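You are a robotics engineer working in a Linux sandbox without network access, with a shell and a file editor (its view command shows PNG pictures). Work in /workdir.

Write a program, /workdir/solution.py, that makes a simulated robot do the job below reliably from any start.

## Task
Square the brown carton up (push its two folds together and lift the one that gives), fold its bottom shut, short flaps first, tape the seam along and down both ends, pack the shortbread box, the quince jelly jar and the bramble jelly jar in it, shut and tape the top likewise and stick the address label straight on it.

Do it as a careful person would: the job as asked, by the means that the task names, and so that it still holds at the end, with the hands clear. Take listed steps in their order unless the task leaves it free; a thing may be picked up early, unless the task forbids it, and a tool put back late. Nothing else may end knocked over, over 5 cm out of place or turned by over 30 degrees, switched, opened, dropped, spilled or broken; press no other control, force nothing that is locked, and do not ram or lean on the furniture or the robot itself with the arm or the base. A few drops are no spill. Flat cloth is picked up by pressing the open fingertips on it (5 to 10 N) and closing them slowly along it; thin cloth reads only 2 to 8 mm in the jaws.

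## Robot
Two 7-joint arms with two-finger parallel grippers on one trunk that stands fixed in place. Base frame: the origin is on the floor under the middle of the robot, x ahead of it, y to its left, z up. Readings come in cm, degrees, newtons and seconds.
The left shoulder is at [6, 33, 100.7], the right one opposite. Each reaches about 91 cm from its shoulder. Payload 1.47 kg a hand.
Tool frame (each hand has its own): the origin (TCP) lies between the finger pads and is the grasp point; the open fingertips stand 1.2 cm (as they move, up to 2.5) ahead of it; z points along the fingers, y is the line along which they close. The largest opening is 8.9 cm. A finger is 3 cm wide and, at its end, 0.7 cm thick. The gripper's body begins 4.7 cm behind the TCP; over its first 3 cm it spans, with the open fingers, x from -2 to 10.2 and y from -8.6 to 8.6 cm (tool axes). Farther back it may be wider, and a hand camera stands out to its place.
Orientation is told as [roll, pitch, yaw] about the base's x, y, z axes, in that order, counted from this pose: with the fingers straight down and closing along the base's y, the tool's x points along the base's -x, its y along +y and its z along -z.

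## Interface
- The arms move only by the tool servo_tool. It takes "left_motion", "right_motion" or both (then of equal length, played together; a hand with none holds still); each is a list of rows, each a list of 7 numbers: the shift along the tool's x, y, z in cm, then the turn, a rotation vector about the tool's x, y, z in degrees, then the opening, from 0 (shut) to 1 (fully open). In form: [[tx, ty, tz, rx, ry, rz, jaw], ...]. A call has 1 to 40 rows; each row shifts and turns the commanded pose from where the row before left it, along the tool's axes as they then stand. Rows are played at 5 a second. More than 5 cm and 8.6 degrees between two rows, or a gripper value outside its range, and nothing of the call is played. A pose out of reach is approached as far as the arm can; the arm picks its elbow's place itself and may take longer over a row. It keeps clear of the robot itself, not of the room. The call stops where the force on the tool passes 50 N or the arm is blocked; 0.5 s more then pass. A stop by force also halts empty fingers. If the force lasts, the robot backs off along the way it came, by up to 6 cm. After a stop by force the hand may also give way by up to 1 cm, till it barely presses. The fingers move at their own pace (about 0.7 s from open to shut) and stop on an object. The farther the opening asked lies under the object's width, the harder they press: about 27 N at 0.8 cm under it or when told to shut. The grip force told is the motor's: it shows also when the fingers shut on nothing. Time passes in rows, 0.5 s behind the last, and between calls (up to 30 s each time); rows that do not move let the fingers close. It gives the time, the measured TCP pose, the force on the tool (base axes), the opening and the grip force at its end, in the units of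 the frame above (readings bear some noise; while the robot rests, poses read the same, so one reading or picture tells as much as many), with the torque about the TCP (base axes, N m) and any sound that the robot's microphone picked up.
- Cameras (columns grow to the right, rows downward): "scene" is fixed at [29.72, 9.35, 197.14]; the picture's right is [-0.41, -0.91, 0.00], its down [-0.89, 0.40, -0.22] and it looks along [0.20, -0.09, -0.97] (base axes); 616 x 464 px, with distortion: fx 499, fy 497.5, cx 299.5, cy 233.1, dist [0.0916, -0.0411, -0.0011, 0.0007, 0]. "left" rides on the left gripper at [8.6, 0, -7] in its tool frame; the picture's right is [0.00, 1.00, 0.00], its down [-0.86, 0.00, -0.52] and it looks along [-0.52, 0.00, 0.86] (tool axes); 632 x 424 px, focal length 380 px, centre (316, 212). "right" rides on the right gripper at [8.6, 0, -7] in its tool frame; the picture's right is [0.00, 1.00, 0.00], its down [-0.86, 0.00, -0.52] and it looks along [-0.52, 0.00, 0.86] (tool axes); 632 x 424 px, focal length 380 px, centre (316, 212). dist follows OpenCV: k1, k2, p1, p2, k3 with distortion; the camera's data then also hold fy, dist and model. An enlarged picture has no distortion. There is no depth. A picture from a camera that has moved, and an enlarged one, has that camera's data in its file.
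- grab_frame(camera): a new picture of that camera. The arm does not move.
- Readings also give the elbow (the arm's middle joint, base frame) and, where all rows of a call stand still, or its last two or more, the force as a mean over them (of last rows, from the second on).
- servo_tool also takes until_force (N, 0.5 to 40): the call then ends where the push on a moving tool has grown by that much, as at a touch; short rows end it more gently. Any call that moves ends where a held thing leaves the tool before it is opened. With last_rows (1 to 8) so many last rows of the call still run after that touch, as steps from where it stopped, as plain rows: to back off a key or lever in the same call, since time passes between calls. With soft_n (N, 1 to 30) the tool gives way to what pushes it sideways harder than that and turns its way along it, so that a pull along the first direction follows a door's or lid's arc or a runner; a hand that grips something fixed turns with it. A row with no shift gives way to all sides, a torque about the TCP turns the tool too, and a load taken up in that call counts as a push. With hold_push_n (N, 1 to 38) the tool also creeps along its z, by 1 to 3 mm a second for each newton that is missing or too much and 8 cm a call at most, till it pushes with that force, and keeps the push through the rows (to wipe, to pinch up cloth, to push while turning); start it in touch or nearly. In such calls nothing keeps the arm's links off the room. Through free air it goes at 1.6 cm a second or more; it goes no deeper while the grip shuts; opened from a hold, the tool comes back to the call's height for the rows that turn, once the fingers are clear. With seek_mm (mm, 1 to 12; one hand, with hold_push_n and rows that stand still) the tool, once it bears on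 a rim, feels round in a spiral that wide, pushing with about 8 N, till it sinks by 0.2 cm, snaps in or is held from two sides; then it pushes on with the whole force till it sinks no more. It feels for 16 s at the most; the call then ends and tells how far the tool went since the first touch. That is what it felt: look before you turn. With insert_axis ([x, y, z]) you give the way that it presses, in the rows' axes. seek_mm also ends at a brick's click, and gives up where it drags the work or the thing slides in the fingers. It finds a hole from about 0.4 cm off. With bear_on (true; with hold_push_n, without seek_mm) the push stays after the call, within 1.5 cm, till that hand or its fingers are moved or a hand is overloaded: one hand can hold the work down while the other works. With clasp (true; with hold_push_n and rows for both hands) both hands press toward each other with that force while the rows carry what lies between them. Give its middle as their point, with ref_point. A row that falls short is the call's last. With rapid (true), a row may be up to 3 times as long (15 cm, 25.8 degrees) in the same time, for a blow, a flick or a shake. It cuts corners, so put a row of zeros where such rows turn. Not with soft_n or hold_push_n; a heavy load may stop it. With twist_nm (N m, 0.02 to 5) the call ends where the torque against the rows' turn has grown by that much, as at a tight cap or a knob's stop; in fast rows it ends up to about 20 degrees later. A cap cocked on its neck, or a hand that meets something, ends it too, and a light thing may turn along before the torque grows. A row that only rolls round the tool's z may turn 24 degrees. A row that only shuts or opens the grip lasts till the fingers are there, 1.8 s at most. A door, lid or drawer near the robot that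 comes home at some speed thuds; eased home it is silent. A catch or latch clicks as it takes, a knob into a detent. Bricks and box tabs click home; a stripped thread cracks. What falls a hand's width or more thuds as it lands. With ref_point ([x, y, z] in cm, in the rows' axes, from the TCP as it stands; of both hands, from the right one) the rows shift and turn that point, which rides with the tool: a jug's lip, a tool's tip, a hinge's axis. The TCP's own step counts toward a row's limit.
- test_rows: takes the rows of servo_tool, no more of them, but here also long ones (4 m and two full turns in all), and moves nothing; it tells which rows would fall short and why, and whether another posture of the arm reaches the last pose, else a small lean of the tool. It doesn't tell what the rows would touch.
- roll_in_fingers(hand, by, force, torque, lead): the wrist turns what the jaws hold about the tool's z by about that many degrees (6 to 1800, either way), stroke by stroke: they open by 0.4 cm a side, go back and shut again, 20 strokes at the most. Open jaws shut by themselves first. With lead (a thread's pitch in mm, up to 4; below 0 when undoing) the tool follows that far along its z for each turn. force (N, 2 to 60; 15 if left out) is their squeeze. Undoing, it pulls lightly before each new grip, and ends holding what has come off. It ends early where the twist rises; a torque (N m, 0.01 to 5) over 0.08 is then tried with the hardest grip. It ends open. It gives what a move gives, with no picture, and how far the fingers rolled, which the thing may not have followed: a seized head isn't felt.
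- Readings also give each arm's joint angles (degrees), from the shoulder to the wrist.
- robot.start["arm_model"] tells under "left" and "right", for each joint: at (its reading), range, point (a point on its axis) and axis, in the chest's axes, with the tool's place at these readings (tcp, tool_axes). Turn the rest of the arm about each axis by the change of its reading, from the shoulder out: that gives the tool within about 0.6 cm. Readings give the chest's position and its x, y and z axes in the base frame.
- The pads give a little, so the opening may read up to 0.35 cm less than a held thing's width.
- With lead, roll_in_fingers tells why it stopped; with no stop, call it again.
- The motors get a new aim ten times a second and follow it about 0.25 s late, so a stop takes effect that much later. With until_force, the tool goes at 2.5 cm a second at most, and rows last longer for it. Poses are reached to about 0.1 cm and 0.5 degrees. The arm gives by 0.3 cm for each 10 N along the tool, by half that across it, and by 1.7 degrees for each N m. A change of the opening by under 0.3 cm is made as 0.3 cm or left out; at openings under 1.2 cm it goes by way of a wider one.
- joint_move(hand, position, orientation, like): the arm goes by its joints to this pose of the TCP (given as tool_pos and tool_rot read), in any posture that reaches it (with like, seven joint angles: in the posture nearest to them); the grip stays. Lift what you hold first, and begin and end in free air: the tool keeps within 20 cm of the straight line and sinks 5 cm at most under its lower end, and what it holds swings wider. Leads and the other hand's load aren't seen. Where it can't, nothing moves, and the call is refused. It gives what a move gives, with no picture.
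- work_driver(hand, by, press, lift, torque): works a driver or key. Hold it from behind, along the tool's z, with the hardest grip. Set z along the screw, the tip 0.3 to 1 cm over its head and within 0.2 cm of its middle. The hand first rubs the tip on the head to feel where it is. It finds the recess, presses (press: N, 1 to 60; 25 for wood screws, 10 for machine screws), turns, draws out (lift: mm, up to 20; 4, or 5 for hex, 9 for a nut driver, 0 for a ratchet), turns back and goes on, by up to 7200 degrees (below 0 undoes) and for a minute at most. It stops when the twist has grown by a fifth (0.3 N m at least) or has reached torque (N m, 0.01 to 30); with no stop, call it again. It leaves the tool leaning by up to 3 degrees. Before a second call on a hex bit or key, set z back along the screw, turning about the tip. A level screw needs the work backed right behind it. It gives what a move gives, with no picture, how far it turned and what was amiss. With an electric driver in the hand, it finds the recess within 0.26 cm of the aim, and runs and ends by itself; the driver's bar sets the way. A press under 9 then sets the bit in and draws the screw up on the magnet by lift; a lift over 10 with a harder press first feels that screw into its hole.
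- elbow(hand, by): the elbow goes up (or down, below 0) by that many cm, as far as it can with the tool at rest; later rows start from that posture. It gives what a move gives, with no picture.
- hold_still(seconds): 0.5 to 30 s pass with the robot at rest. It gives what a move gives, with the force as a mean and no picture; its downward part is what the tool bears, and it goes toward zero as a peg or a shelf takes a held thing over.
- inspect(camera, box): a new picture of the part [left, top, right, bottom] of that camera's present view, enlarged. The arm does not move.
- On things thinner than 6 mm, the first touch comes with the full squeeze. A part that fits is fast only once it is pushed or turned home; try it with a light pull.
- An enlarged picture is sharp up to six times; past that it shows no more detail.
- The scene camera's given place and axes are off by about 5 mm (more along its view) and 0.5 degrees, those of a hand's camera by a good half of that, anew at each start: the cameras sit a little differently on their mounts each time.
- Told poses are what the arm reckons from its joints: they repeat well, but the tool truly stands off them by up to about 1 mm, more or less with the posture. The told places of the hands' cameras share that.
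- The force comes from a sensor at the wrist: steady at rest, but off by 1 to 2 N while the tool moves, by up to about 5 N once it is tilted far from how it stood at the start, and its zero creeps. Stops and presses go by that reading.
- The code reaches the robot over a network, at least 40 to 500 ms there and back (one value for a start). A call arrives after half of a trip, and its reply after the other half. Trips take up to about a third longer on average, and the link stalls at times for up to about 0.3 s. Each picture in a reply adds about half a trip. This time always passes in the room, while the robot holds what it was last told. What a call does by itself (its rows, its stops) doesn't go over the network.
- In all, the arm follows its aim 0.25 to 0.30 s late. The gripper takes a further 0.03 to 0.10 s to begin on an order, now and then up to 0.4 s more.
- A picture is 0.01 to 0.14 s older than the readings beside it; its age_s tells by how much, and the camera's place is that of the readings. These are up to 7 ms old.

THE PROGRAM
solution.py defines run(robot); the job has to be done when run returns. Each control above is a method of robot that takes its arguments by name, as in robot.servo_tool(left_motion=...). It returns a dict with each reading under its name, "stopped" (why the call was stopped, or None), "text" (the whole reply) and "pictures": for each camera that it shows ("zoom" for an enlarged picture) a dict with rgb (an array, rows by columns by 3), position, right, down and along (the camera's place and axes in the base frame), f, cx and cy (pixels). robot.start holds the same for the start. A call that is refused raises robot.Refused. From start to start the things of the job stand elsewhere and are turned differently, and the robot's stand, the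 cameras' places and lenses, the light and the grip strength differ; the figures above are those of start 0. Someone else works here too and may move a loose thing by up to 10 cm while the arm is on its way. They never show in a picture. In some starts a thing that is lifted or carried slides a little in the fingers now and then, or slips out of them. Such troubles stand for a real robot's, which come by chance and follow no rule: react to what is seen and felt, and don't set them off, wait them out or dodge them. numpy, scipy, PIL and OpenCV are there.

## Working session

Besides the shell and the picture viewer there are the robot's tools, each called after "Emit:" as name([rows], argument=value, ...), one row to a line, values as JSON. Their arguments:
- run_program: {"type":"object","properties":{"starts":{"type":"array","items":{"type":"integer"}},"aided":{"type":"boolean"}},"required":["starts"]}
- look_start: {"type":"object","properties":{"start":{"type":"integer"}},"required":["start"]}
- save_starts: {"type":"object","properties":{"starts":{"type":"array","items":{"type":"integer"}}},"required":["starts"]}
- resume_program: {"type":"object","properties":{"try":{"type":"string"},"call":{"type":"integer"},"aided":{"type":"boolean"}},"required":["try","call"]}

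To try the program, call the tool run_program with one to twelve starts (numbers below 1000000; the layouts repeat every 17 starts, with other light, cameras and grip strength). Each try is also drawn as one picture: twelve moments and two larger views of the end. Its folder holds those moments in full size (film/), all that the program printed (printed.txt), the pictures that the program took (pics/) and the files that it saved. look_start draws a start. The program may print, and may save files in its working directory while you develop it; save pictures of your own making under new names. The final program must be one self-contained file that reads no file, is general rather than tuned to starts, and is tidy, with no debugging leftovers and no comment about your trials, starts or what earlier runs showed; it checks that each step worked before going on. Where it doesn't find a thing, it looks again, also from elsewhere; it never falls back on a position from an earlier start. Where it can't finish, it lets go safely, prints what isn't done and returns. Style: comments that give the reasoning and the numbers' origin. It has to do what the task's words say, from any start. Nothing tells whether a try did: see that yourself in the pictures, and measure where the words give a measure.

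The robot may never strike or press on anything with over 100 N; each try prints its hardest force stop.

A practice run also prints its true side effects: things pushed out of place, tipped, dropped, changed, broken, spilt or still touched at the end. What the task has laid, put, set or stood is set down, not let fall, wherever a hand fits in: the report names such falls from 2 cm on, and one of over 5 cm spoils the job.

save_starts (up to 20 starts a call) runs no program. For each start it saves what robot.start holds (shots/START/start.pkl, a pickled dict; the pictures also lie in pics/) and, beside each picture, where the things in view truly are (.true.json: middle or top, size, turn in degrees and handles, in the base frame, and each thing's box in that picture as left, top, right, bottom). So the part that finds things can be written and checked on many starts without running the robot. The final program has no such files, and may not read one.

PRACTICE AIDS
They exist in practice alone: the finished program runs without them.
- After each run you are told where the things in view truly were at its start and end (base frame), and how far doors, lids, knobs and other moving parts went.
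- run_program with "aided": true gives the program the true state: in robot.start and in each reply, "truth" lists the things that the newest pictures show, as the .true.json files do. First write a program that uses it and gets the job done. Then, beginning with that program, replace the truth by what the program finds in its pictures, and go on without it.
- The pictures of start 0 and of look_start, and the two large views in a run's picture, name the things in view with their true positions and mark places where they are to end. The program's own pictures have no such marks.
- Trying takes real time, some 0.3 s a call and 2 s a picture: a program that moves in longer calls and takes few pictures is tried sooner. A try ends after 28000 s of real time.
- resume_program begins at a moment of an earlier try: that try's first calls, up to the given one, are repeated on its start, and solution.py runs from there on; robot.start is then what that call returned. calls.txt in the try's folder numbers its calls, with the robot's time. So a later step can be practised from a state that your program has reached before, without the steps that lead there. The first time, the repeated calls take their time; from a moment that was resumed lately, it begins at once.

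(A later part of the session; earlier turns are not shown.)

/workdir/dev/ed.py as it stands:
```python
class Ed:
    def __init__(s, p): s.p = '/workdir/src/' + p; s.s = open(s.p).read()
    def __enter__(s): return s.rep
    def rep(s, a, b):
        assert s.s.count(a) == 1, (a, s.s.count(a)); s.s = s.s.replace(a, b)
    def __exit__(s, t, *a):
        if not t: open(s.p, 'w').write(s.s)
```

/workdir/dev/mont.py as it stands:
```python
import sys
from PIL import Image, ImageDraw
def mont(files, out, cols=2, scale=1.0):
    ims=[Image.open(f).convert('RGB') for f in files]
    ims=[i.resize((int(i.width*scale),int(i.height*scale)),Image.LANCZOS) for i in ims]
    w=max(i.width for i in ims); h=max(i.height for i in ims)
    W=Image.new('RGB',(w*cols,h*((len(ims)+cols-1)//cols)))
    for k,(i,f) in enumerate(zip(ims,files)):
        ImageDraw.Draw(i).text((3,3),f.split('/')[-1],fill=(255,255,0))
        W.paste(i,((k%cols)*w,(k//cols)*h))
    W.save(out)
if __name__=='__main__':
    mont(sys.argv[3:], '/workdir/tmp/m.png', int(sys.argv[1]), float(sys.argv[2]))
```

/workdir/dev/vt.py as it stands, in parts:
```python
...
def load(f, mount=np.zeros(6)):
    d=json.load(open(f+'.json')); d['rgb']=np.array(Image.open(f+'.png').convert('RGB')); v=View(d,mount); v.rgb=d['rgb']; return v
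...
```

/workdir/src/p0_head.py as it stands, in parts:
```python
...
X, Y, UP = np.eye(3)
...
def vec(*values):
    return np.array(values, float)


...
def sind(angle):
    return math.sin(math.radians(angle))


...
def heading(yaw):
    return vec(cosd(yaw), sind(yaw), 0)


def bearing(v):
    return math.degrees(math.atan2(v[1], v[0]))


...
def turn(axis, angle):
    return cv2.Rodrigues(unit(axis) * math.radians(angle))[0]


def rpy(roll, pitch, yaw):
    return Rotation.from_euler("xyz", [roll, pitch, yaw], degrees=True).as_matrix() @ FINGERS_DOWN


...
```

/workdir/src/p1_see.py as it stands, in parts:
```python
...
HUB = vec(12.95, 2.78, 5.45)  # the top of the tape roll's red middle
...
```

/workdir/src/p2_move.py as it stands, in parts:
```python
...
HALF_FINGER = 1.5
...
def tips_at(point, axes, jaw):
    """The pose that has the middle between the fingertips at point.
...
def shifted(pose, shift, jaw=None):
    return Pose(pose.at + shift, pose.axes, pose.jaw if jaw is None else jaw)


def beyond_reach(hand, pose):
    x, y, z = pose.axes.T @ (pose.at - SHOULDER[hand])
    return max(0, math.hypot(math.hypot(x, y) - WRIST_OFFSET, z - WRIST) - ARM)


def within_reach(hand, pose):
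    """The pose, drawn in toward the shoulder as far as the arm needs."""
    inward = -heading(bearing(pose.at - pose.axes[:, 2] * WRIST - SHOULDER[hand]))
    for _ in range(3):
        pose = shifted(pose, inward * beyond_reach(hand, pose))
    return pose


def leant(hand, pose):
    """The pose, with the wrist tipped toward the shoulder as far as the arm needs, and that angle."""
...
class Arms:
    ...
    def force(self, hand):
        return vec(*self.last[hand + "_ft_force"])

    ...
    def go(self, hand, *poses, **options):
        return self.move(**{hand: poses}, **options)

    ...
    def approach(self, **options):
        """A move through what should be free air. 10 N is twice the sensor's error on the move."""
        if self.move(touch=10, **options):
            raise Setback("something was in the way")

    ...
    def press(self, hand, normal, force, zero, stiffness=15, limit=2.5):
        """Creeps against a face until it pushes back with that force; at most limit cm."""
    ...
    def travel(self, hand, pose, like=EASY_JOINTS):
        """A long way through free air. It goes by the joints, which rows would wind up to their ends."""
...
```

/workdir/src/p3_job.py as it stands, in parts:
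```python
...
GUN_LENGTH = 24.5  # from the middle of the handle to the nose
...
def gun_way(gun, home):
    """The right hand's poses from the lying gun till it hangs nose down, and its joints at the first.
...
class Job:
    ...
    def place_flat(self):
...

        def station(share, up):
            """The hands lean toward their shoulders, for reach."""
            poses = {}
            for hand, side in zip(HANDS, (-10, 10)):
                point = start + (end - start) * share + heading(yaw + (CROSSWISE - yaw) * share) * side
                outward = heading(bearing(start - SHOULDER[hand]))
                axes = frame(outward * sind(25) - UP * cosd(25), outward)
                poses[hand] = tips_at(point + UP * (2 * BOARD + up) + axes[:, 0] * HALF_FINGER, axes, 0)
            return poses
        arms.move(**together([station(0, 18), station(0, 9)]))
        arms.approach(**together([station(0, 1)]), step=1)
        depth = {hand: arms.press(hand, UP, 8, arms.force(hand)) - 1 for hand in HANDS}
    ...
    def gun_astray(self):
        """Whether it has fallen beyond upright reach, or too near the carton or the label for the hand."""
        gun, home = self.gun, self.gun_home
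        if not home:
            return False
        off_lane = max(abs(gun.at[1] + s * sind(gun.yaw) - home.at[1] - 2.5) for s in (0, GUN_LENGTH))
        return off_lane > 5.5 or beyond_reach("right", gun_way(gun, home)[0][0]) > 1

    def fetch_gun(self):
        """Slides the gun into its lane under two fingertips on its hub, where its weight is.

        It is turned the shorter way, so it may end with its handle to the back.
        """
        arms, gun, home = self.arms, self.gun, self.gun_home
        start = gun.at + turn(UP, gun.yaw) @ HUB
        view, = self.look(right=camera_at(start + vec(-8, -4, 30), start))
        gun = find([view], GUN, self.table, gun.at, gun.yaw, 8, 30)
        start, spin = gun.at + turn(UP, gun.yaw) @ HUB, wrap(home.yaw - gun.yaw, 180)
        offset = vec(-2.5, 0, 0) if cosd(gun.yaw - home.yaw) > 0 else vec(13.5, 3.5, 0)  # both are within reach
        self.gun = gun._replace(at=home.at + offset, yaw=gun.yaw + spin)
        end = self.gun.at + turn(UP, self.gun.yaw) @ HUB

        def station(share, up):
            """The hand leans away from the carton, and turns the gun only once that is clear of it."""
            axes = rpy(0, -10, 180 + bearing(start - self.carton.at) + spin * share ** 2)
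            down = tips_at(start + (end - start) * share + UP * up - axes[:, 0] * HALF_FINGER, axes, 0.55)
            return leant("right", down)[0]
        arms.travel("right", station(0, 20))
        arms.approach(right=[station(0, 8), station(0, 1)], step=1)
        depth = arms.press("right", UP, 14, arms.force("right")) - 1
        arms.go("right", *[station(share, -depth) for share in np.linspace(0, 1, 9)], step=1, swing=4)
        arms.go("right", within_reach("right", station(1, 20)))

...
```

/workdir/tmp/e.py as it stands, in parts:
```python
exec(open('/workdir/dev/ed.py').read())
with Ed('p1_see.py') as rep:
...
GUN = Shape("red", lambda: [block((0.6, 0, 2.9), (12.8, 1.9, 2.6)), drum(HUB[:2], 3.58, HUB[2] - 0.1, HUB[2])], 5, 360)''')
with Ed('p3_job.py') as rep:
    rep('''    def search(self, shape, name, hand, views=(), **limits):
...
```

```bash
cd /workdir; src/lg 086 "fetch_gun|LAND|FIT red|!!|astray" | cut -c1-200 | tail -62
```

```text
355 [781] fetch_gun:1445 R 73.1,-20.9,102.0 F -1,0,0 w4.9
356 [790] fetch_gun:1446 R 73.1,-20.9,82.9 F -1,1,-1 w4.9
357 [791] fetch_gun:1447 R 73.1,-20.9,82.4 F -0,1,0 w4.9
358 [792] fetch_gun:1447 R 73.1,-20.9,81.9 F -2,1,0 w4.9
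359 [792] fetch_gun:1447 R 73.2,-20.8,81.9 F -3,1,6 w4.9
360 [793] fetch_gun:1447 R 73.2,-20.8,81.9 F -5,1,13 w5.0
361 [796] fetch_gun:1448 R 72.1,-22.1,81.8 F 1,1,10 w5.0
362 [797] fetch_gun:1449 R 71.7,-21.9,88.0 F -1,1,-0 w4.9 stopped in row 3 (right hand): the held thing left the tool
363 [799] fetch_gun:1449 L 55.0,31.0,106.0 F -0,0,0 w8.9 R 71.8,-22.0,102.0 F -1,1,-0 w4.9
!!  Setback the tape gun is out of its lane ['attempt:818', 'pick_gun:1454', 'find_gun:1413']
   FIT red lv5.0 [] -> [60.67, -18.24] -28.1 [] m0.96
368 [812] fetch_gun:1433 R 64.5,-24.4,98.5 F -2,0,1 w8.9
369 PIC v369_right fetch_gun:1433
370 [816] fetch_gun:1433 R 55.0,-31.0,106.0 F -2,0,-1 w8.9
   FIT red lv5.0 [] -> [60.85, -18.16] -28.5 [] m0.93
371 [818] fetch_gun:1445 R 73.0,-20.9,102.0 F -1,-0,-0 w8.9
372 [819] fetch_gun:1445 R 73.0,-20.9,102.0 F -1,0,-0 w4.9
373 [828] fetch_gun:1446 R 73.1,-20.9,83.0 F -1,0,-0 w4.9
374 [828] fetch_gun:1447 R 73.1,-20.9,82.5 F -1,1,0 w4.9
375 [829] fetch_gun:1447 R 73.2,-20.9,82.0 F -1,0,-0 w4.9
376 [830] fetch_gun:1447 R 73.2,-21.0,81.9 F -1,-0,4 w4.9
377 [831] fetch_gun:1447 R 73.2,-20.9,81.9 F -3,-0,11 w5.0
378 [832] fetch_gun:1447 R 73.3,-20.9,81.9 F -4,-0,14 w5.0
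379 [835] fetch_gun:1448 R 72.2,-22.0,81.8 F -0,0,11 w5.0
380 [836] fetch_gun:1449 R 71.8,-22.0,88.9 F -1,0,-0 w4.9 stopped in row 3 (right hand): the held thing left the tool
381 [838] fetch_gun:1449 L 55.0,31.0,106.0 F -0,0,0 w8.9 R 71.8,-22.0,101.9 F -1,0,-0 w4.9
!!  Setback the tape gun is out of its lane ['attempt:818', 'pick_gun:1454', 'find_gun:1413']
   FIT red lv5.0 [] -> [60.65, -18.24] -28.2 [] m0.96
386 [852] fetch_gun:1433 R 64.5,-24.4,98.5 F -2,0,1 w8.9
387 PIC v387_right fetch_gun:1433
388 [855] fetch_gun:1433 R 55.0,-31.0,106.0 F -2,0,-0 w8.9
   FIT red lv5.0 [] -> [60.8, -18.17] -28.3 [] m0.93
389 [858] fetch_gun:1445 R 73.1,-20.9,102.0 F -2,0,0 w8.9
390 [859] fetch_gun:1445 R 73.1,-20.9,102.0 F -2,0,0 w4.9
391 [867] fetch_gun:1446 R 73.0,-20.8,82.9 F -2,-0,-0 w4.9
392 [868] fetch_gun:1447 R 73.0,-20.9,82.5 F -1,-0,0 w4.9
393 [869] fetch_gun:1447 R 73.0,-20.9,82.0 F -1,0,-0 w4.9
394 [870] fetch_gun:1447 R 73.1,-20.9,81.9 F -2,-0,5 w4.9
395 [871] fetch_gun:1447 R 73.1,-20.9,81.9 F -3,0,11 w5.0
396 [871] fetch_gun:1447 R 73.1,-20.9,81.9 F -5,0,14 w5.0
397 [875] fetch_gun:1448 R 72.0,-21.9,81.8 F 0,0,11 w5.0
398 [876] fetch_gun:1449 R 71.7,-21.9,88.0 F -2,0,-0 w4.9 stopped in row 3 (right hand): the held thing left the tool
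399 [877] fetch_gun:1449 L 55.0,31.0,106.0 F -0,1,0 w8.9 R 71.7,-22.0,102.0 F -2,0,0 w4.9
!!  Setback the tape gun is out of its lane ['attempt:818', 'pick_gun:1454', 'find_gun:1413']
   FIT red lv5.0 [] -> [60.4, -18.26] -27.9 [] m0.98
404 [891] fetch_gun:1433 R 64.2,-24.5,98.5 F -2,-0,1 w8.9
405 PIC v405_right fetch_gun:1433
406 [894] fetch_gun:1433 R 55.0,-31.0,106.0 F -2,0,-0 w8.9
   FIT red lv5.0 [] -> [60.57, -18.24] -27.9 [] m0.93
407 [896] fetch_gun:1445 R 72.8,-21.0,102.0 F -1,1,0 w8.9
408 [899] fetch_gun:1445 R 72.8,-20.9,102.0 F -2,0,0 w4.9
409 [907] fetch_gun:1446 R 72.8,-20.8,82.9 F -1,0,0 w4.9
410 [908] fetch_gun:1447 R 72.8,-20.8,82.4 F -2,1,0 w4.9
411 [909] fetch_gun:1447 R 72.8,-20.9,82.0 F -2,1,0 w4.9
412 [910] fetch_gun:1447 R 72.8,-20.8,81.9 F -3,0,6 w5.0
413 [910] fetch_gun:1447 R 72.9,-20.8,81.9 F -5,1,12 w5.0
414 [911] fetch_gun:1447 R 72.9,-20.8,81.8 F -5,0,14 w5.0
415 [914] fetch_gun:1448 R 72.1,-21.9,81.8 F -1,1,12 w5.0
416 [916] fetch_gun:1449 R 71.8,-21.9,88.0 F -1,1,-0 w4.9 stopped in row 3 (right hand): the held thing left the tool
417 [917] fetch_gun:1449 L 55.1,31.0,106.0 F -0,0,0 w8.9 R 71.8,-21.9,101.9 F -1,1,-1 w4.9
!!  Setback the tape gun is out of its lane ['attempt:818', 'pick_gun:1454', 'find_gun:1413']
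!!  Failed the tape gun is out of its lane ['run:1818', 'f:1932', 'attempt:823']
```

```bash
cd /workdir; ls runs/086_start34 | grep -E "v(3[5-9]|40).*png"; cat runs/086_start34/v405_right.json | python -c "
import json,sys; d=json.load(sys.stdin)
for t in d['truth']: print(t['name'], t.get('centre'), t.get('yaw'), t.get('tilt'), t.get('handles'))"; python dev/mont.py 2 1 runs/086_start34/v405_right.png runs/086_start34/v369_right.png
```

```text
v350_right.png
v352_right.png
v367_right.png
v369_right.png
v385_right.png
v387_right.png
v403_right.png
v405_right.png
brown carton [56.3, -2.1, 84.6] -58.0 90 None
shortbread box [64.6, 41.2, 76.2] -163.0 0 None
brown carton inside None -58.0 None None
quince jelly jar [57.0, 50.0, 77.0] -65.0 0 None
bramble jelly jar [71.6, 27.9, 77.0] -4.0 0 None
address label [62.9, -43.2, 81.5] -75.0 0 None
brown carton right bottom flap [65.6, -5.2, 89.0] None None [[62.8, -4.4, 89.2]]
brown carton right wall [67.2, -7.8, 84.6] None None None
red tape gun [69.6, -21.1, 76.9] -27.0 0 [[60.5, -18.4, 76.9]]
brown carton front bottom flap [58.2, -0.9, 91.3] None None [[57.8, 2.9, 92.8]]
brown carton right top flap [67.2, -7.7, 77.4] None None [[67.1, -7.7, 75.2]]
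label stand [65.5, -42.5, 77.7] -75.0 0 None
brown carton back bottom flap [64.8, 3.3, 91.2] None None [[65.2, -0.5, 92.7]]
brown carton left bottom flap [57.4, 7.7, 89.0] None None [[60.2, 6.8, 89.2]]
brown carton left wall [55.8, 10.3, 84.6] None None None
brown carton front top flap [56.3, -2.1, 77.0] None None [[56.3, -2.1, 74.8]]
```

View /workdir/tmp/m.png

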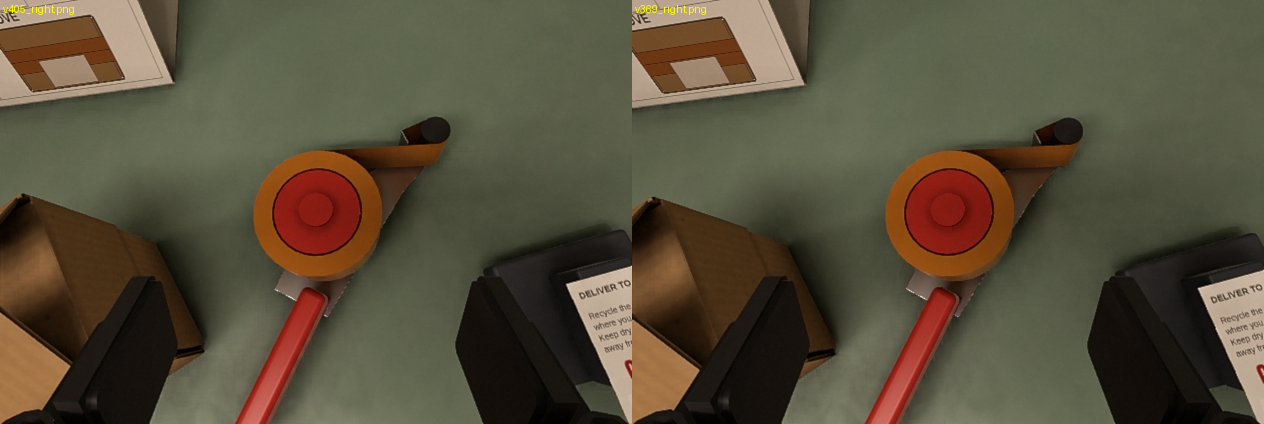

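```bash
cd /workdir; python - <<'E'
exec(open('/workdir/dev/ed.py').read())
with Ed('p3_job.py') as rep:
    rep('''        off_lane = max(abs(gun.at[1] + s * sind(gun.yaw) - home.at[1] - 2.5) for s in (0, GUN_LENGTH))
        return off_lane > 5.5 or beyond_reach("right", gun_way(gun, home)[0][0]) > 1
''','''        ends = gun.at, gun.at + heading(gun.yaw) * GUN_LENGTH
        off_lane = any(abs(y - home.at[1] - 2.5) > (10 if x > 76 else 5.5) for x, y, _ in ends)  # both end at x 74
        return off_lane or beyond_reach("right", gun_way(gun, home)[0][0]) > 1
''')
    rep('under two fingertips on its hub, where','under the spread fingertips on its roll, where')
    rep('axes[:, 0] * HALF_FINGER, axes, 0.55)','axes[:, 0] * HALF_FINGER, axes, 0.9)')
E
src/mk from=084:34:3 x7.py
```

```text
084_start34 call 150
```

Emit:
resume_program(try="084_start34", call=150, aided=true)

```text
start 34: the program ran to its end; ended at 896 s after 265 calls; force stops 0; side effects: none; picture: runs/087_start34/film.png
truly, at the start (base frame, cm): shortbread box middle [64.6, 41.2, 76.2], turned -163.0 degrees; brown carton inside top [65.5, 11.0, 80.3], turned -93.0 degrees; quince jelly jar middle [55.6, 31.9, 77.0], turned -65.0 degrees; bramble jelly jar middle [71.6, 27.9, 77.0], turned -4.0 degrees; address label middle [62.9, -43.2, 81.5], turned -75.0 degrees; brown carton right bottom flap middle [61.4, -5.4, 74.4], turned to -0.0 degrees (shut 90.0, open 0.0); brown carton back bottom flap middle [61.3, -0.9, 75.0], turned to 0.0 degrees (shut 90.0, open 0.0); brown carton back wall middle [68.9, -1.2, 75.0], turned to 178.0 degrees (shut 90.0, open 0.0); brown carton front bottom flap middle [61.8, 11.1, 74.2], turned to 0.0 degrees (shut 90.0, open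 0.0); red tape gun middle [71.9, -23.8, 76.9], turned 5.0 degrees; brown carton left bottom flap middle [62.4, 15.6, 74.8], turned to 0.0 degrees (shut 90.0, open 0.0); brown carton back top flap middle [76.5, -1.5, 75.0], turned to 0.0 degrees (shut 90.0, open 0.0); label stand middle [65.5, -42.5, 77.7], turned -75.0 degrees; brown carton left wall middle [69.6, 15.3, 74.8], turned to 2.0 degrees (shut 90.0, open 0.0)
truly, at the end (base frame, cm): brown carton middle [56.7, -1.9, 84.6], turned -55.0 degrees; brown carton inside top [61.8, 1.6, 88.6], turned -55.0 degrees; bramble jelly jar middle [71.6, 27.9, 77.0], turned -4.0 degrees; address label middle [62.9, -43.2, 81.5], turned -75.0 degrees; brown carton left bottom flap middle [57.4, 7.9, 89.0], turned to 86.0 degrees (shut 90.0, open 0.0); brown carton left wall middle [55.7, 10.4, 84.6], turned to 89.8 degrees (shut 90.0, open 0.0); brown carton back bottom flap middle [64.9, 3.8, 91.2], turned to 49.2 degrees (shut 90.0, open 0.0); label stand middle [65.5, -42.5, 77.7], turned -75.0 degrees; brown carton right bottom flap middle [66.1, -4.6, 89.0], turned to 86.1 degrees (shut 90.0, open 0.0); brown carton front bottom flap middle [58.5, -0.6, 91.3], turned to 48.0 degrees (shut 90.0, open 0.0); brown carton right wall middle [67.8, -7.1, 84.6], turned to 89.8 degrees (shut 90.0, open 0.0); brown carton left top flap middle [55.7, 10.4, 77.4], turned to 0.0 degrees (shut 90.0, open 0.0); brown carton back wall middle [66.9, 5.2, 84.6], turned to 90.2 degrees (shut 90.0, open 0.0); brown carton right top flap middle [67.8, -7.1, 77.4], turned to 1.5 degrees (shut 90.0, open 0.0); brown carton back top flap middle [66.8, 5.1, 77.0], turned to 1.2 degrees (shut 90.0, open 0.0); brown carton front top flap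 middle [56.7, -1.9, 77.0], turned to 0.2 degrees (shut 90.0, open 0.0)
truly, parts that move: brown carton right bottom flap turns from 90 (shut) to 0 (open) degrees: -0 at the start, -0 to 88.4 on the way, 86.1 at the end; brown carton back bottom flap turns from 90 (shut) to 0 (open) degrees: 0 at the start, 0 to 52.4 on the way, 49.2 at the end; brown carton back wall turns from 90 (shut) to 0 (open) degrees: 178 at the start, 90.2 to 178 on the way, 90.2 at the end; brown carton front bottom flap turns from 90 (shut) to 0 (open) degrees: 0 at the start, 0 to 48.7 on the way, 48 at the end; brown carton left bottom flap turns from 90 (shut) to 0 (open) degrees: 0 at the start, 0 to 88.3 on the way, 86 at the end; brown carton back top flap turns from 90 (shut) to 0 (open) degrees: 0 at the start, 0 to 1.3 on the way, 1.2 at the end; brown carton left wall turns from 90 (shut) to 0 (open) degrees: 2 at the start, 2 to 89.9 on the way, 89.8 at the end; brown carton left top flap turns from 90 (shut) to 0 (open) degrees: 0 at the start, 0 to 0 on the way, 0 at the end
Stopped, since what was to be pressed gave way. Not done: x.
```

```bash
cd /workdir; src/lg 087 "fetch_gun|LAND|FIT red|!!|astray" | cut -c1-170 | tail -70
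```

```text
335 PIC v335_right fetch_gun:1434
336 [726] fetch_gun:1434 R 55.0,-31.0,106.0 F -1,-0,0 w8.9
   FIT red lv5.0 [] -> [66.03, -15.51] -45.0 [] m1.00
337 [729] fetch_gun:1446 R 76.5,-21.8,101.2 F -1,0,-0 w8.9
338 [730] fetch_gun:1446 R 76.5,-21.7,101.2 F -1,0,-0 w8.0
339 [738] fetch_gun:1447 R 76.6,-21.5,82.3 F -1,1,0 w8.0
340 [739] fetch_gun:1448 R 76.7,-21.5,81.8 F -1,0,-0 w8.0
341 [740] fetch_gun:1448 R 76.7,-21.5,81.6 F -2,1,4 w8.0
342 [741] fetch_gun:1448 R 76.6,-21.5,81.5 F -4,1,8 w8.2
343 [742] fetch_gun:1448 R 76.7,-21.7,80.9 F -1,-0,6 w8.2
344 [742] fetch_gun:1448 R 76.7,-21.7,80.6 F -4,-1,8 w8.3
!!  Setback what was to be pressed gave way ['pick_gun:1455', 'find_gun:1412', 'fetch_gun:1448', 'press:577']
   FIT red lv5.0 [] -> [66.88, -15.25] -44.1 [] m0.86
351 [758] fetch_gun:1434 R 69.1,-24.9,98.5 F -1,0,1 w8.9
352 PIC v352_right fetch_gun:1434
353 [761] fetch_gun:1434 R 55.0,-31.0,106.1 F -1,0,0 w8.9
   FIT red lv5.0 [] -> [67.0, -15.15] -43.9 [] m1.00
354 [763] fetch_gun:1446 R 77.5,-21.2,101.2 F -1,0,0 w8.9
355 [764] fetch_gun:1446 R 77.5,-21.1,101.3 F -1,0,0 w8.0
356 [772] fetch_gun:1447 R 77.6,-21.1,82.3 F -1,0,0 w8.0
357 [773] fetch_gun:1448 R 77.6,-21.1,81.8 F -1,0,0 w8.0
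358 [774] fetch_gun:1448 R 77.6,-21.1,81.7 F -3,-0,5 w8.1
359 [775] fetch_gun:1448 R 77.6,-21.1,81.5 F -4,-0,8 w8.2
360 [776] fetch_gun:1448 R 77.6,-21.2,80.8 F -3,-1,5 w8.2
361 [777] fetch_gun:1448 R 77.6,-21.2,80.4 F -4,-0,7 w8.3
!!  Setback what was to be pressed gave way ['pick_gun:1455', 'find_gun:1412', 'fetch_gun:1448', 'press:577']
   FIT red lv5.0 [] -> [68.56, -14.27] -46.5 [] m0.86
368 [795] fetch_gun:1434 R 70.5,-24.2,98.5 F -2,-0,1 w8.9
369 PIC v369_right fetch_gun:1434
370 [798] fetch_gun:1434 R 55.0,-31.0,106.1 F -1,0,0 w8.9
   FIT red lv5.0 [] -> [68.73, -14.24] -46.5 [] m1.00
371 [800] fetch_gun:1446 R 78.9,-20.7,101.2 F -2,-0,0 w8.9
372 [802] fetch_gun:1446 R 78.9,-20.7,101.2 F -1,0,0 w8.0
373 [810] fetch_gun:1447 R 79.0,-20.9,82.3 F -1,0,0 w8.0
374 [811] fetch_gun:1448 R 79.0,-20.9,81.9 F -2,0,2 w8.0
375 [811] fetch_gun:1448 R 78.9,-21.0,81.8 F -5,-0,7 w8.2
376 [812] fetch_gun:1448 R 79.0,-21.0,81.2 F -2,-0,5 w8.2
377 [813] fetch_gun:1448 R 78.9,-21.1,80.5 F -3,-1,4 w8.3
378 [814] fetch_gun:1448 R 79.0,-21.1,80.1 F -3,-1,5 w8.3
!!  Setback what was to be pressed gave way ['pick_gun:1455', 'find_gun:1412', 'fetch_gun:1448', 'press:577']
   FIT red lv5.0 [] -> [69.51, -13.73] -44.5 [] m0.87
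384 [831] fetch_gun:1434 R 71.7,-23.4,98.5 F -2,-0,1 w8.9
385 PIC v385_right fetch_gun:1434
386 [834] fetch_gun:1434 R 55.0,-31.0,106.1 F -2,1,-0 w8.9
   FIT red lv5.0 [] -> [69.67, -13.61] -44.9 [] m1.00
387 [836] fetch_gun:1446 R 80.0,-19.9,101.3 F -2,0,0 w8.9
388 [838] fetch_gun:1446 R 80.0,-19.9,101.2 F -2,0,-0 w8.0
389 [847] fetch_gun:1447 R 80.0,-19.7,82.1 F -1,0,0 w8.0
390 [847] fetch_gun:1448 R 80.1,-19.7,82.0 F -3,0,4 w8.1
391 [848] fetch_gun:1448 R 80.1,-19.9,81.7 F -4,-1,6 w8.2
392 [849] fetch_gun:1448 R 80.1,-19.9,81.1 F -3,-1,5 w8.2
393 [850] fetch_gun:1448 R 80.1,-19.9,80.5 F -2,-2,4 w8.3
394 [852] fetch_gun:1448 R 80.1,-19.9,80.0 F -3,-2,5 w8.4
!!  Setback what was to be pressed gave way ['pick_gun:1455', 'find_gun:1412', 'fetch_gun:1448', 'press:577']
   FIT red lv5.0 [] -> [68.87, -22.7] -0.0 [] m0.16
   FIT red lv5.0 [] -> [70.73, -13.12] -43.5 [] m0.86
403 [872] fetch_gun:1434 R 73.1,-22.6,98.5 F -2,0,1 w8.9
404 PIC v404_right fetch_gun:1434
405 [875] fetch_gun:1434 R 55.0,-31.0,106.0 F -1,-0,-0 w8.9
   FIT red lv5.0 [] -> [70.73, -12.88] -44.0 [] m1.00
406 [877] fetch_gun:1446 R 81.2,-19.0,101.3 F -1,1,1 w8.9
407 [878] fetch_gun:1446 R 81.2,-19.0,101.2 F -2,0,0 w8.0
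408 [886] fetch_gun:1447 R 81.2,-19.1,82.3 F -1,1,1 w8.0
409 [887] fetch_gun:1448 R 81.2,-19.1,82.1 F -4,-1,6 w8.1
410 [888] fetch_gun:1448 R 81.2,-19.2,81.5 F -3,-2,5 w8.2
411 [889] fetch_gun:1448 R 81.2,-19.2,80.9 F -2,-2,4 w8.2
412 [890] fetch_gun:1448 R 81.2,-19.2,80.5 F -4,-1,5 w8.3
413 [891] fetch_gun:1448 R 81.2,-19.2,80.1 F -3,-2,5 w8.4
!!  Setback what was to be pressed gave way ['pick_gun:1455', 'find_gun:1412', 'fetch_gun:1448', 'press:577']
!!  Failed what was to be pressed gave way ['run:1819', 'f:1933', 'attempt:823']
```

```bash
cd /workdir; src/lg 087 "LAND|FIT red|!!" | cut -c1-170 | head -20; python - <<'E'
exec(open('/workdir/dev/ed.py').read())
with Ed('p3_job.py') as rep:
    rep('under the spread fingertips on its roll, where','under two fingertips on its hub, where')
    rep('axes[:, 0] * HALF_FINGER, axes, 0.9)','axes[:, 0] * HALF_FINGER, axes, 0.55)')
E
src/mk from=084:34:3 x7.py
```

```text
   FIT red lv5.0 [] -> [62.55, -26.31] 4.7 [] m1.00
   FIT red lv5.0 [] -> [62.48, -23.18] 28.2 [] m0.25
   FIT red lv5.0 [] -> [75.05, -1.62] -112.1 [] m0.32
   FIT red lv5.0 [] -> [63.97, -24.53] 36.0 [] m0.10
   FIT red lv5.0 [] -> [62.48, -23.03] 27.3 [] m0.21
   FIT red lv5.0 [] -> [75.02, -1.66] -111.8 [] m0.44
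   FIT red lv5.0 [] -> [75.35, -1.61] -113.8 [] m0.85
!!  Setback the tape gun is out of its lane ['attempt:818', 'pick_gun:1455', 'find_gun:1413']
   FIT red lv5.0 [] -> [76.29, -22.76] -173.8 [] m0.93
   FIT red lv5.0 [] -> [62.52, -26.22] 4.6 [] m1.00
   LAND -126 ([[62.7, -26.2, 76.9]], 5.0, 0) ([56.4, -2.2, 84.6], -58.0, 90)
   FIT red lv5.0 [] -> [62.5, -26.15] 4.1 [] m0.99
   FIT red lv5.0 [] -> [65.24, -15.72] -46.6 [] m0.81
   FIT red lv5.0 [] -> [65.32, -15.69] -46.4 [] m1.00
!!  Setback what was to be pressed gave way ['pick_gun:1455', 'find_gun:1412', 'fetch_gun:1448', 'press:577']
   FIT red lv5.0 [] -> [65.89, -15.6] -44.9 [] m0.86
   FIT red lv5.0 [] -> [66.03, -15.51] -45.0 [] m1.00
!!  Setback what was to be pressed gave way ['pick_gun:1455', 'find_gun:1412', 'fetch_gun:1448', 'press:577']
   FIT red lv5.0 [] -> [66.88, -15.25] -44.1 [] m0.86
   FIT red lv5.0 [] -> [67.0, -15.15] -43.9 [] m1.00
084_start34 call 150
```

Emit:
resume_program(try="084_start34", call=150, aided=true)

```text
start 34: the program ran to its end; ended at 915 s after 272 calls; force stops 0; side effects: none; picture: runs/088_start34/film.png
truly, at the start (base frame, cm): shortbread box middle [64.6, 41.2, 76.2], turned -163.0 degrees; brown carton inside top [65.5, 11.0, 80.3], turned -93.0 degrees; quince jelly jar middle [55.6, 31.9, 77.0], turned -65.0 degrees; bramble jelly jar middle [71.6, 27.9, 77.0], turned -4.0 degrees; address label middle [62.9, -43.2, 81.5], turned -75.0 degrees; brown carton right bottom flap middle [61.4, -5.4, 74.4], turned to -0.0 degrees (shut 90.0, open 0.0); brown carton back bottom flap middle [61.3, -0.9, 75.0], turned to 0.0 degrees (shut 90.0, open 0.0); brown carton back wall middle [68.9, -1.2, 75.0], turned to 178.0 degrees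 (shut 90.0, open 0.0); brown carton front bottom flap middle [61.8, 11.1, 74.2], turned to 0.0 degrees (shut 90.0, open 0.0); red tape gun middle [71.9, -23.8, 76.9], turned 5.0 degrees; brown carton left bottom flap middle [62.4, 15.6, 74.8], turned to 0.0 degrees (shut 90.0, open 0.0); brown carton back top flap middle [76.5, -1.5, 75.0], turned to 0.0 degrees (shut 90.0, open 0.0); label stand middle [65.5, -42.5, 77.7], turned -75.0 degrees; brown carton left wall middle [69.6, 15.3, 74.8], turned to 2.0 degrees (shut 90.0, open 0.0)
truly, at the end (base frame, cm): brown carton middle [56.2, -2.2, 84.6], turned -58.0 degrees; brown carton inside top [61.4, 1.1, 88.6], turned -58.0 degrees; bramble jelly jar middle [71.6, 27.9, 77.0], turned -4.0 degrees; address label middle [62.9, -43.2, 81.5], turned -75.0 degrees; brown carton left bottom flap middle [57.4, 7.6, 89.0], turned to 86.1 degrees (shut 90.0, open 0.0); brown carton left wall middle [55.8, 10.2, 84.6], turned to 89.9 degrees (shut 90.0, open 0.0); brown carton right bottom flap middle [65.5, -5.3, 89.0], turned to 86.1 degrees (shut 90.0, open 0.0); brown carton back bottom flap middle [64.7, 3.2, 91.2], turned to 49.1 degrees (shut 90.0, open 0.0); label stand middle [65.5, -42.5, 77.7], turned -75.0 degrees; brown carton front bottom flap middle [58.1, -0.9, 91.3], turned to 48.1 degrees (shut 90.0, open 0.0); brown carton right wall middle [67.1, -7.9, 84.6], turned to 89.9 degrees (shut 90.0, open 0.0); red tape gun middle [69.3, -21.9, 76.9], turned -28.0 degrees; brown carton left top flap middle [55.8, 10.2, 77.4], turned to 0.0 degrees (shut 90.0, open 0.0); brown carton back wall middle [66.7, 4.4, 84.6], turned to 90.1 degrees (shut 90.0, open 0.0); brown carton right top flap middle [67.1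, -7.9, 77.4], turned to 1.0 degrees (shut 90.0, open 0.0); brown carton front top flap middle [56.2, -2.1, 77.0], turned to 0.5 degrees (shut 90.0, open 0.0)
truly, parts that move: brown carton right bottom flap turns from 90 (shut) to 0 (open) degrees: -0 at the start, -0 to 88.4 on the way, 86.1 at the end; brown carton back bottom flap turns from 90 (shut) to 0 (open) degrees: 0 at the start, 0 to 52.4 on the way, 49.1 at the end; brown carton back wall turns from 90 (shut) to 0 (open) degrees: 178 at the start, 90.1 to 178 on the way, 90.1 at the end; brown carton front bottom flap turns from 90 (shut) to 0 (open) degrees: 0 at the start, 0 to 48.7 on the way, 48.1 at the end; brown carton left bottom flap turns from 90 (shut) to 0 (open) degrees: 0 at the start, 0 to 88.3 on the way, 86.1 at the end; brown carton back top flap turns from 90 (shut) to 0 (open) degrees: 0 at the start, 0 to 1.3 on the way, 1.3 at the end; brown carton left wall turns from 90 (shut) to 0 (open) degrees: 2 at the start, 2 to 89.9 on the way, 89.9 at the end; brown carton left top flap turns from 90 (shut) to 0 (open) degrees: 0 at the start, 0 to 0 on the way, 0 at the end
Stopped, since the tape gun is out of its lane. Not done: x.
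```

```bash
cd /workdir; python - <<'E'
exec(open('/workdir/dev/ed.py').read())
with Ed('p3_job.py') as rep:
    rep('''        def station(share, up):
            """The hand leans away from the carton, and turns the gun only once that is clear of it."""
            axes = rpy(0, -10, 180 + bearing(start - self.carton.at) + spin * share ** 2)
            down = tips_at(start + (end - start) * share + UP * up - axes[:, 0] * HALF_FINGER, axes, 0.55)
            return leant("right", down)[0]
        arms.travel("right", station(0, 20))
        arms.approach(right=[station(0, 8), station(0, 1)], step=1)
        depth = arms.press("right", UP, 14, arms.force("right")) - 1
        arms.go("right", *[station(share, -depth) for share in np.linspace(0, 1, 9)], step=1, swing=4)
        arms.go("right", within_reach("right", station(1, 20)))
''','''        # Friction turns it only while it slides, by about 3 degrees a cm, so it is jogged to and fro.
        spots = [start] + [end + vec(-3, -4, 0), end] * (1 + int(abs(spin) / 25))

        def station(k, up):
            """The hand leans away from the carton."""
            axes = rpy(0, -10, 180 + bearing(start - self.carton.at) + spin * k / (len(spots) - 1))
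            return leant("right", tips_at(spots[k] + UP * up - axes[:, 0] * HALF_FINGER, axes, 0.55))[0]
        arms.travel("right", station(0, 20))
        arms.approach(right=[station(0, 8), station(0, 1)], step=1)
        depth = arms.press("right", UP, 14, arms.force("right")) - 1
        arms.go("right", *[station(k, -depth) for k in range(len(spots))], step=1, swing=4)
        arms.go("right", within_reach("right", shifted(arms.aim["right"], UP * 20)))
''')
    rep('''        end = self.gun.at + turn(UP, self.gun.yaw) @ HUB

        # Friction''','''        end = self.gun.at + turn(UP, self.gun.yaw) @ HUB
        # Friction''')
E
src/mk from=084:34:3 x7.py
```

```text
084_start34 call 150
```

Emit:
resume_program(try="084_start34", call=150, aided=true)

```text
start 34: the program ran to its end; ended at 771 s after 202 calls; force stops 0; side effects: none; picture: runs/089_start34/film.png
truly, at the start (base frame, cm): shortbread box middle [64.6, 41.2, 76.2], turned -163.0 degrees; brown carton inside top [65.5, 11.0, 80.3], turned -93.0 degrees; quince jelly jar middle [55.6, 31.9, 77.0], turned -65.0 degrees; bramble jelly jar middle [71.6, 27.9, 77.0], turned -4.0 degrees; address label middle [62.9, -43.2, 81.5], turned -75.0 degrees; brown carton right bottom flap middle [61.4, -5.4, 74.4], turned to -0.0 degrees (shut 90.0, open 0.0); brown carton back bottom flap middle [61.3, -0.9, 75.0], turned to 0.0 degrees (shut 90.0, open 0.0); brown carton back wall middle [68.9, -1.2, 75.0], turned to 178.0 degrees (shut 90.0, open 0.0); brown carton front bottom flap middle [61.8, 11.1, 74.2], turned to 0.0 degrees (shut 90.0, open 0.0); red tape gun middle [71.9, -23.8, 76.9], turned 5.0 degrees; brown carton left bottom flap middle [62.4, 15.6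, 74.8], turned to 0.0 degrees (shut 90.0, open 0.0); brown carton back top flap middle [76.5, -1.5, 75.0], turned to 0.0 degrees (shut 90.0, open 0.0); label stand middle [65.5, -42.5, 77.7], turned -75.0 degrees; brown carton left wall middle [69.6, 15.3, 74.8], turned to 2.0 degrees (shut 90.0, open 0.0)
truly, at the end (base frame, cm): brown carton middle [56.6, 4.0, 84.6], turned -55.0 degrees; brown carton inside top [61.6, 7.6, 88.6], turned -55.0 degrees; bramble jelly jar middle [71.6, 27.9, 77.0], turned -4.0 degrees; address label middle [62.9, -43.2, 81.5], turned -75.0 degrees; brown carton left bottom flap middle [57.2, 13.8, 89.0], turned to 86.0 degrees (shut 90.0, open 0.0); brown carton left wall middle [55.4, 16.3, 84.6], turned to 89.8 degrees (shut 90.0, open 0.0); brown carton back bottom flap middle [64.8, 9.9, 91.2], turned to 49.1 degrees (shut 90.0, open 0.0); brown carton front bottom flap middle [58.4, 5.4, 91.3], turned to 48.0 degrees (shut 90.0, open 0.0); brown carton back wall middle [66.7, 11.2, 84.6], turned to 90.2 degrees (shut 90.0, open 0.0); brown carton left top flap middle [55.4, 16.3, 77.4], turned to 0.0 degrees (shut 90.0, open 0.0); label stand middle [65.5, -42.5, 77.7], turned -75.0 degrees; red tape gun middle [58.7, -15.7, 76.9], turned -2.0 degrees; brown carton right bottom flap middle [66.0, 1.4, 89.0], turned to 86.1 degrees (shut 90.0, open 0.0); brown carton back top flap middle [66.6, 11.2, 77.0], turned to 1.3 degrees (shut 90.0, open 0.0); brown carton right wall middle [67.8, -1.1, 84.6], turned to 89.8 degrees (shut 90.0, open 0.0); brown carton front top flap middle [56.6, 4.1, 77.0], turned to 0.5 degrees (shut 90.0, open 0.0)
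truly, parts that move: brown carton right bottom flap turns from 90 (shut) to 0 (open) degrees: -0 at the start, -0 to 88.4 on the way, 86.1 at the end; brown carton back bottom flap turns from 90 (shut) to 0 (open) degrees: 0 at the start, 0 to 52.4 on the way, 49.1 at the end; brown carton back wall turns from 90 (shut) to 0 (open) degrees: 178 at the start, 90 to 178 on the way, 90.2 at the end; brown carton front bottom flap turns from 90 (shut) to 0 (open) degrees: 0 at the start, 0 to 48.7 on the way, 48 at the end; brown carton left bottom flap turns from 90 (shut) to 0 (open) degrees: 0 at the start, 0 to 88.3 on the way, 86 at the end; brown carton back top flap turns from 90 (shut) to 0 (open) degrees: 0 at the start, 0 to 1.3 on the way, 1.3 at the end; brown carton left wall turns from 90 (shut) to 0 (open) degrees: 2 at the start, 2 to 90 on the way, 89.8 at the end; brown carton left top flap turns from 90 (shut) to 0 (open) degrees: 0 at the start, 0 to 0 on the way, 0 at the end
Stopped, since the right hand lost what it held. Not done: x.
```

```bash
cd /workdir; src/lg 089 "LAND|FIT red|!!|thud|fetch_gun|left the" | cut -c1-190 | tail -50
```

```text
186 [403] astray:1925 R 72.3,-11.7,87.7 F -1,1,0 w4.9 stopped in row 3 (right hand): the held thing left the tool
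   FIT red lv5.0 [] -> [63.04, -24.93] 30.3 [] m0.24
   FIT red lv5.0 [] -> [74.27, -2.87] -107.8 [] m0.33
   FIT red lv5.0 [] -> [64.07, -25.72] 35.1 [] m0.17
   FIT red lv5.0 [] -> [61.39, -22.46] 17.0 [] m0.19
   FIT red lv5.0 [] -> [74.27, -2.88] -107.4 [] m0.41
225 [485] fetch_gun:1434 R 64.1,-18.6,98.5 F -1,1,1 w8.9
226 PIC v226_right fetch_gun:1434
227 [487] fetch_gun:1434 R 55.1,-31.1,106.0 F -1,0,0 w8.9
   FIT red lv5.0 [] -> [74.34, -2.83] -108.0 [] m0.78
228 [489] fetch_gun:1447 R 72.4,-15.1,102.0 F -0,0,-0 w8.9
229 [491] fetch_gun:1447 R 72.4,-15.1,102.0 F -1,0,0 w4.9
230 [499] fetch_gun:1448 R 72.4,-15.1,83.0 F -1,1,0 w4.9
231 [500] fetch_gun:1449 R 72.3,-15.1,82.5 F -1,1,0 w4.9
232 [501] fetch_gun:1449 R 72.4,-15.1,82.0 F -0,0,0 w4.9
233 [502] fetch_gun:1449 R 72.4,-15.1,81.9 F -2,2,6 w4.9
234 [502] fetch_gun:1449 R 72.4,-15.1,81.9 F -2,0,12 w5.0
235 [503] fetch_gun:1449 R 72.4,-15.0,81.9 F -4,0,15 w5.0
236 [512] fetch_gun:1450 R 62.9,-27.0,81.8 F 2,3,14 w5.1
237 [514] fetch_gun:1450 R 64.1,-26.1,81.7 F -4,-3,14 w5.2
238 [516] fetch_gun:1451 R 64.0,-25.8,89.0 F -1,0,-0 w4.9 stopped in row 3 (right hand): the held thing left the tool
239 [517] fetch_gun:1451 L 55.1,31.0,106.0 F -0,0,-0 w8.8 R 63.9,-25.9,100.8 F -1,0,-1 w4.9
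!!  Setback the tape gun is out of its lane ['attempt:818', 'pick_gun:1456', 'find_gun:1413']
   FIT red lv5.0 [] -> [75.28, -21.19] -165.2 [] m0.93
   FIT red lv5.0 [] -> [75.37, -21.29] -165.8 [] m0.93
   FIT red lv5.0 [] -> [62.46, -26.34] 4.3 [] m1.00
   LAND -126 ([[62.6, -26.4, 76.9]], 5.0, 0) ([54.6, -1.7, 84.6], -63.0, 90)
   FIT red lv5.0 [] -> [62.45, -26.37] 4.4 [] m0.99
294 [639] astray:1925 R 74.0,-20.1,88.7 F -1,0,-0 w4.9 stopped in row 3 (right hand): the held thing left the tool
   FIT red lv5.0 [] -> [63.53, -25.54] -6.0 [] m0.18
   FIT red lv5.0 [] -> [66.59, -15.82] -51.4 [] m0.87
324 [703] fetch_gun:1434 R 67.9,-26.7,98.4 F -2,0,0 w8.9
325 PIC v325_right fetch_gun:1434
326 [706] fetch_gun:1434 R 55.0,-31.0,106.0 F -1,-0,-0 w8.9
   FIT red lv5.0 [] -> [66.68, -15.64] -51.8 [] m0.98
327 [708] fetch_gun:1447 R 76.4,-23.2,102.0 F -1,-0,-0 w8.9
328 [709] fetch_gun:1447 R 76.3,-23.2,102.0 F -1,0,0 w4.9
329 [718] fetch_gun:1448 R 76.2,-23.1,83.0 F -1,1,-0 w4.9
330 [718] fetch_gun:1449 R 76.2,-23.1,82.5 F -1,0,-0 w4.9
331 [719] fetch_gun:1449 R 76.2,-23.1,82.1 F -1,0,2 w4.9
332 [720] fetch_gun:1449 R 76.3,-23.1,82.1 F -3,0,8 w5.0
333 [721] fetch_gun:1449 R 76.2,-23.1,82.1 F -5,0,13 w5.0
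334 [729] fetch_gun:1450 R 71.7,-22.4,81.8 F -3,-2,11 w5.0
335 [730] fetch_gun:1451 R 70.0,-22.6,86.9 F -1,0,-1 w4.9 stopped in row 2 (right hand): the held thing left the tool
336 [732] fetch_gun:1451 L 55.0,31.0,106.0 F -0,0,0 w8.9 R 66.8,-23.2,101.1 F -1,1,1 w4.9
!!  Setback the tape gun is out of its lane ['attempt:818', 'pick_gun:1456', 'find_gun:1413']
   FIT red lv5.0 [] -> [59.72, -23.27] -6.1 [] m1.00
   FIT red lv5.0 [] -> [59.71, -23.49] -5.3 [] m1.00
350 [766] return_gun:1493 R 60.9,-16.0,95.3 F -1,2,-0 w0.0 stopped in row 32 (right hand): the held thing left the tool
!!  Dropped the right hand lost what it held ['return_gun:1493', 'go:554', 'move:531', 'note:496']
```

```bash
cd /workdir; src/lg 089 337 360 | cut -c1-190; src/lg 089 HANDLE
```

```text
337 [734] withdraw:843 R 54.9,-31.0,106.0 F -1,0,-0 w4.9
338 [738] find_gun:1405 R 58.9,-26.5,97.1 F -1,0,0 w4.9
339 [739] find_gun:1405 R 58.9,-26.4,97.1 F -1,0,0 w8.9
340 PIC v340_right find_gun:1406
   FIT red lv5.0 [] -> [59.72, -23.27] -6.1 [] m1.00
341 [741] find_gun:1405 R 58.5,-23.1,97.1 F -1,0,-0 w8.9
342 PIC v342_right find_gun:1406
   FIT red lv5.0 [] -> [59.71, -23.49] -5.3 [] m1.00
343 [743] pick_gun:1459 R 62.4,-23.8,84.1 F -1,0,-0 w5.3
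344 [746] pick_gun:1460 R 62.4,-23.8,77.1 F -2,0,-0 w5.3
345 [748] pick_gun:1461 R 62.4,-23.8,77.1 F -2,-0,2 w2.2
346 PIC v346_right see_handle:1476
   HANDLE [128.1, 8.7] [-6.8, 1.8, 0.2, 2.5, 0.0, 0.2]
347 [757] pick_gun:1467 R 66.9,-21.9,98.9 F -1,1,-3 w2.2
348 [758] pick_gun:1467 R 65.9,-22.5,106.0 F -2,0,-3 w2.2
349 PIC v349_right see_handle:1476
   HANDLE [128.55, 8.7] [-6.8, 1.7, 0.3, 2.6, 0.1, 0.3]
350 [766] return_gun:1493 R 60.9,-16.0,95.3 F -1,2,-0 w0.0 stopped in row 32 (right hand): the held thing left the tool
!!  Dropped the right hand lost what it held ['return_gun:1493', 'go:554', 'move:531', 'note:496']
351 [768] withdraw:838 R 59.1,-18.2,102.0 F -0,2,-0 w0.0
352 [771] withdraw:843 R 55.0,-31.0,106.0 F -1,0,-0 w0.0
===== end 352
   HANDLE [127.4, 8.7] [-6.5, 1.8, 0.2, 2.8, 0.0, 0.2]
   HANDLE [129.05, 8.7] [-6.6, 1.8, 0.3, 2.7, 0.1, 0.2]
   HANDLE [128.1, 8.7] [-6.8, 1.8, 0.2, 2.5, 0.0, 0.2]
   HANDLE [128.55, 8.7] [-6.8, 1.7, 0.3, 2.6, 0.1, 0.3]
```

```bash
cd /workdir; src/mk
```

```text
(no output)
```

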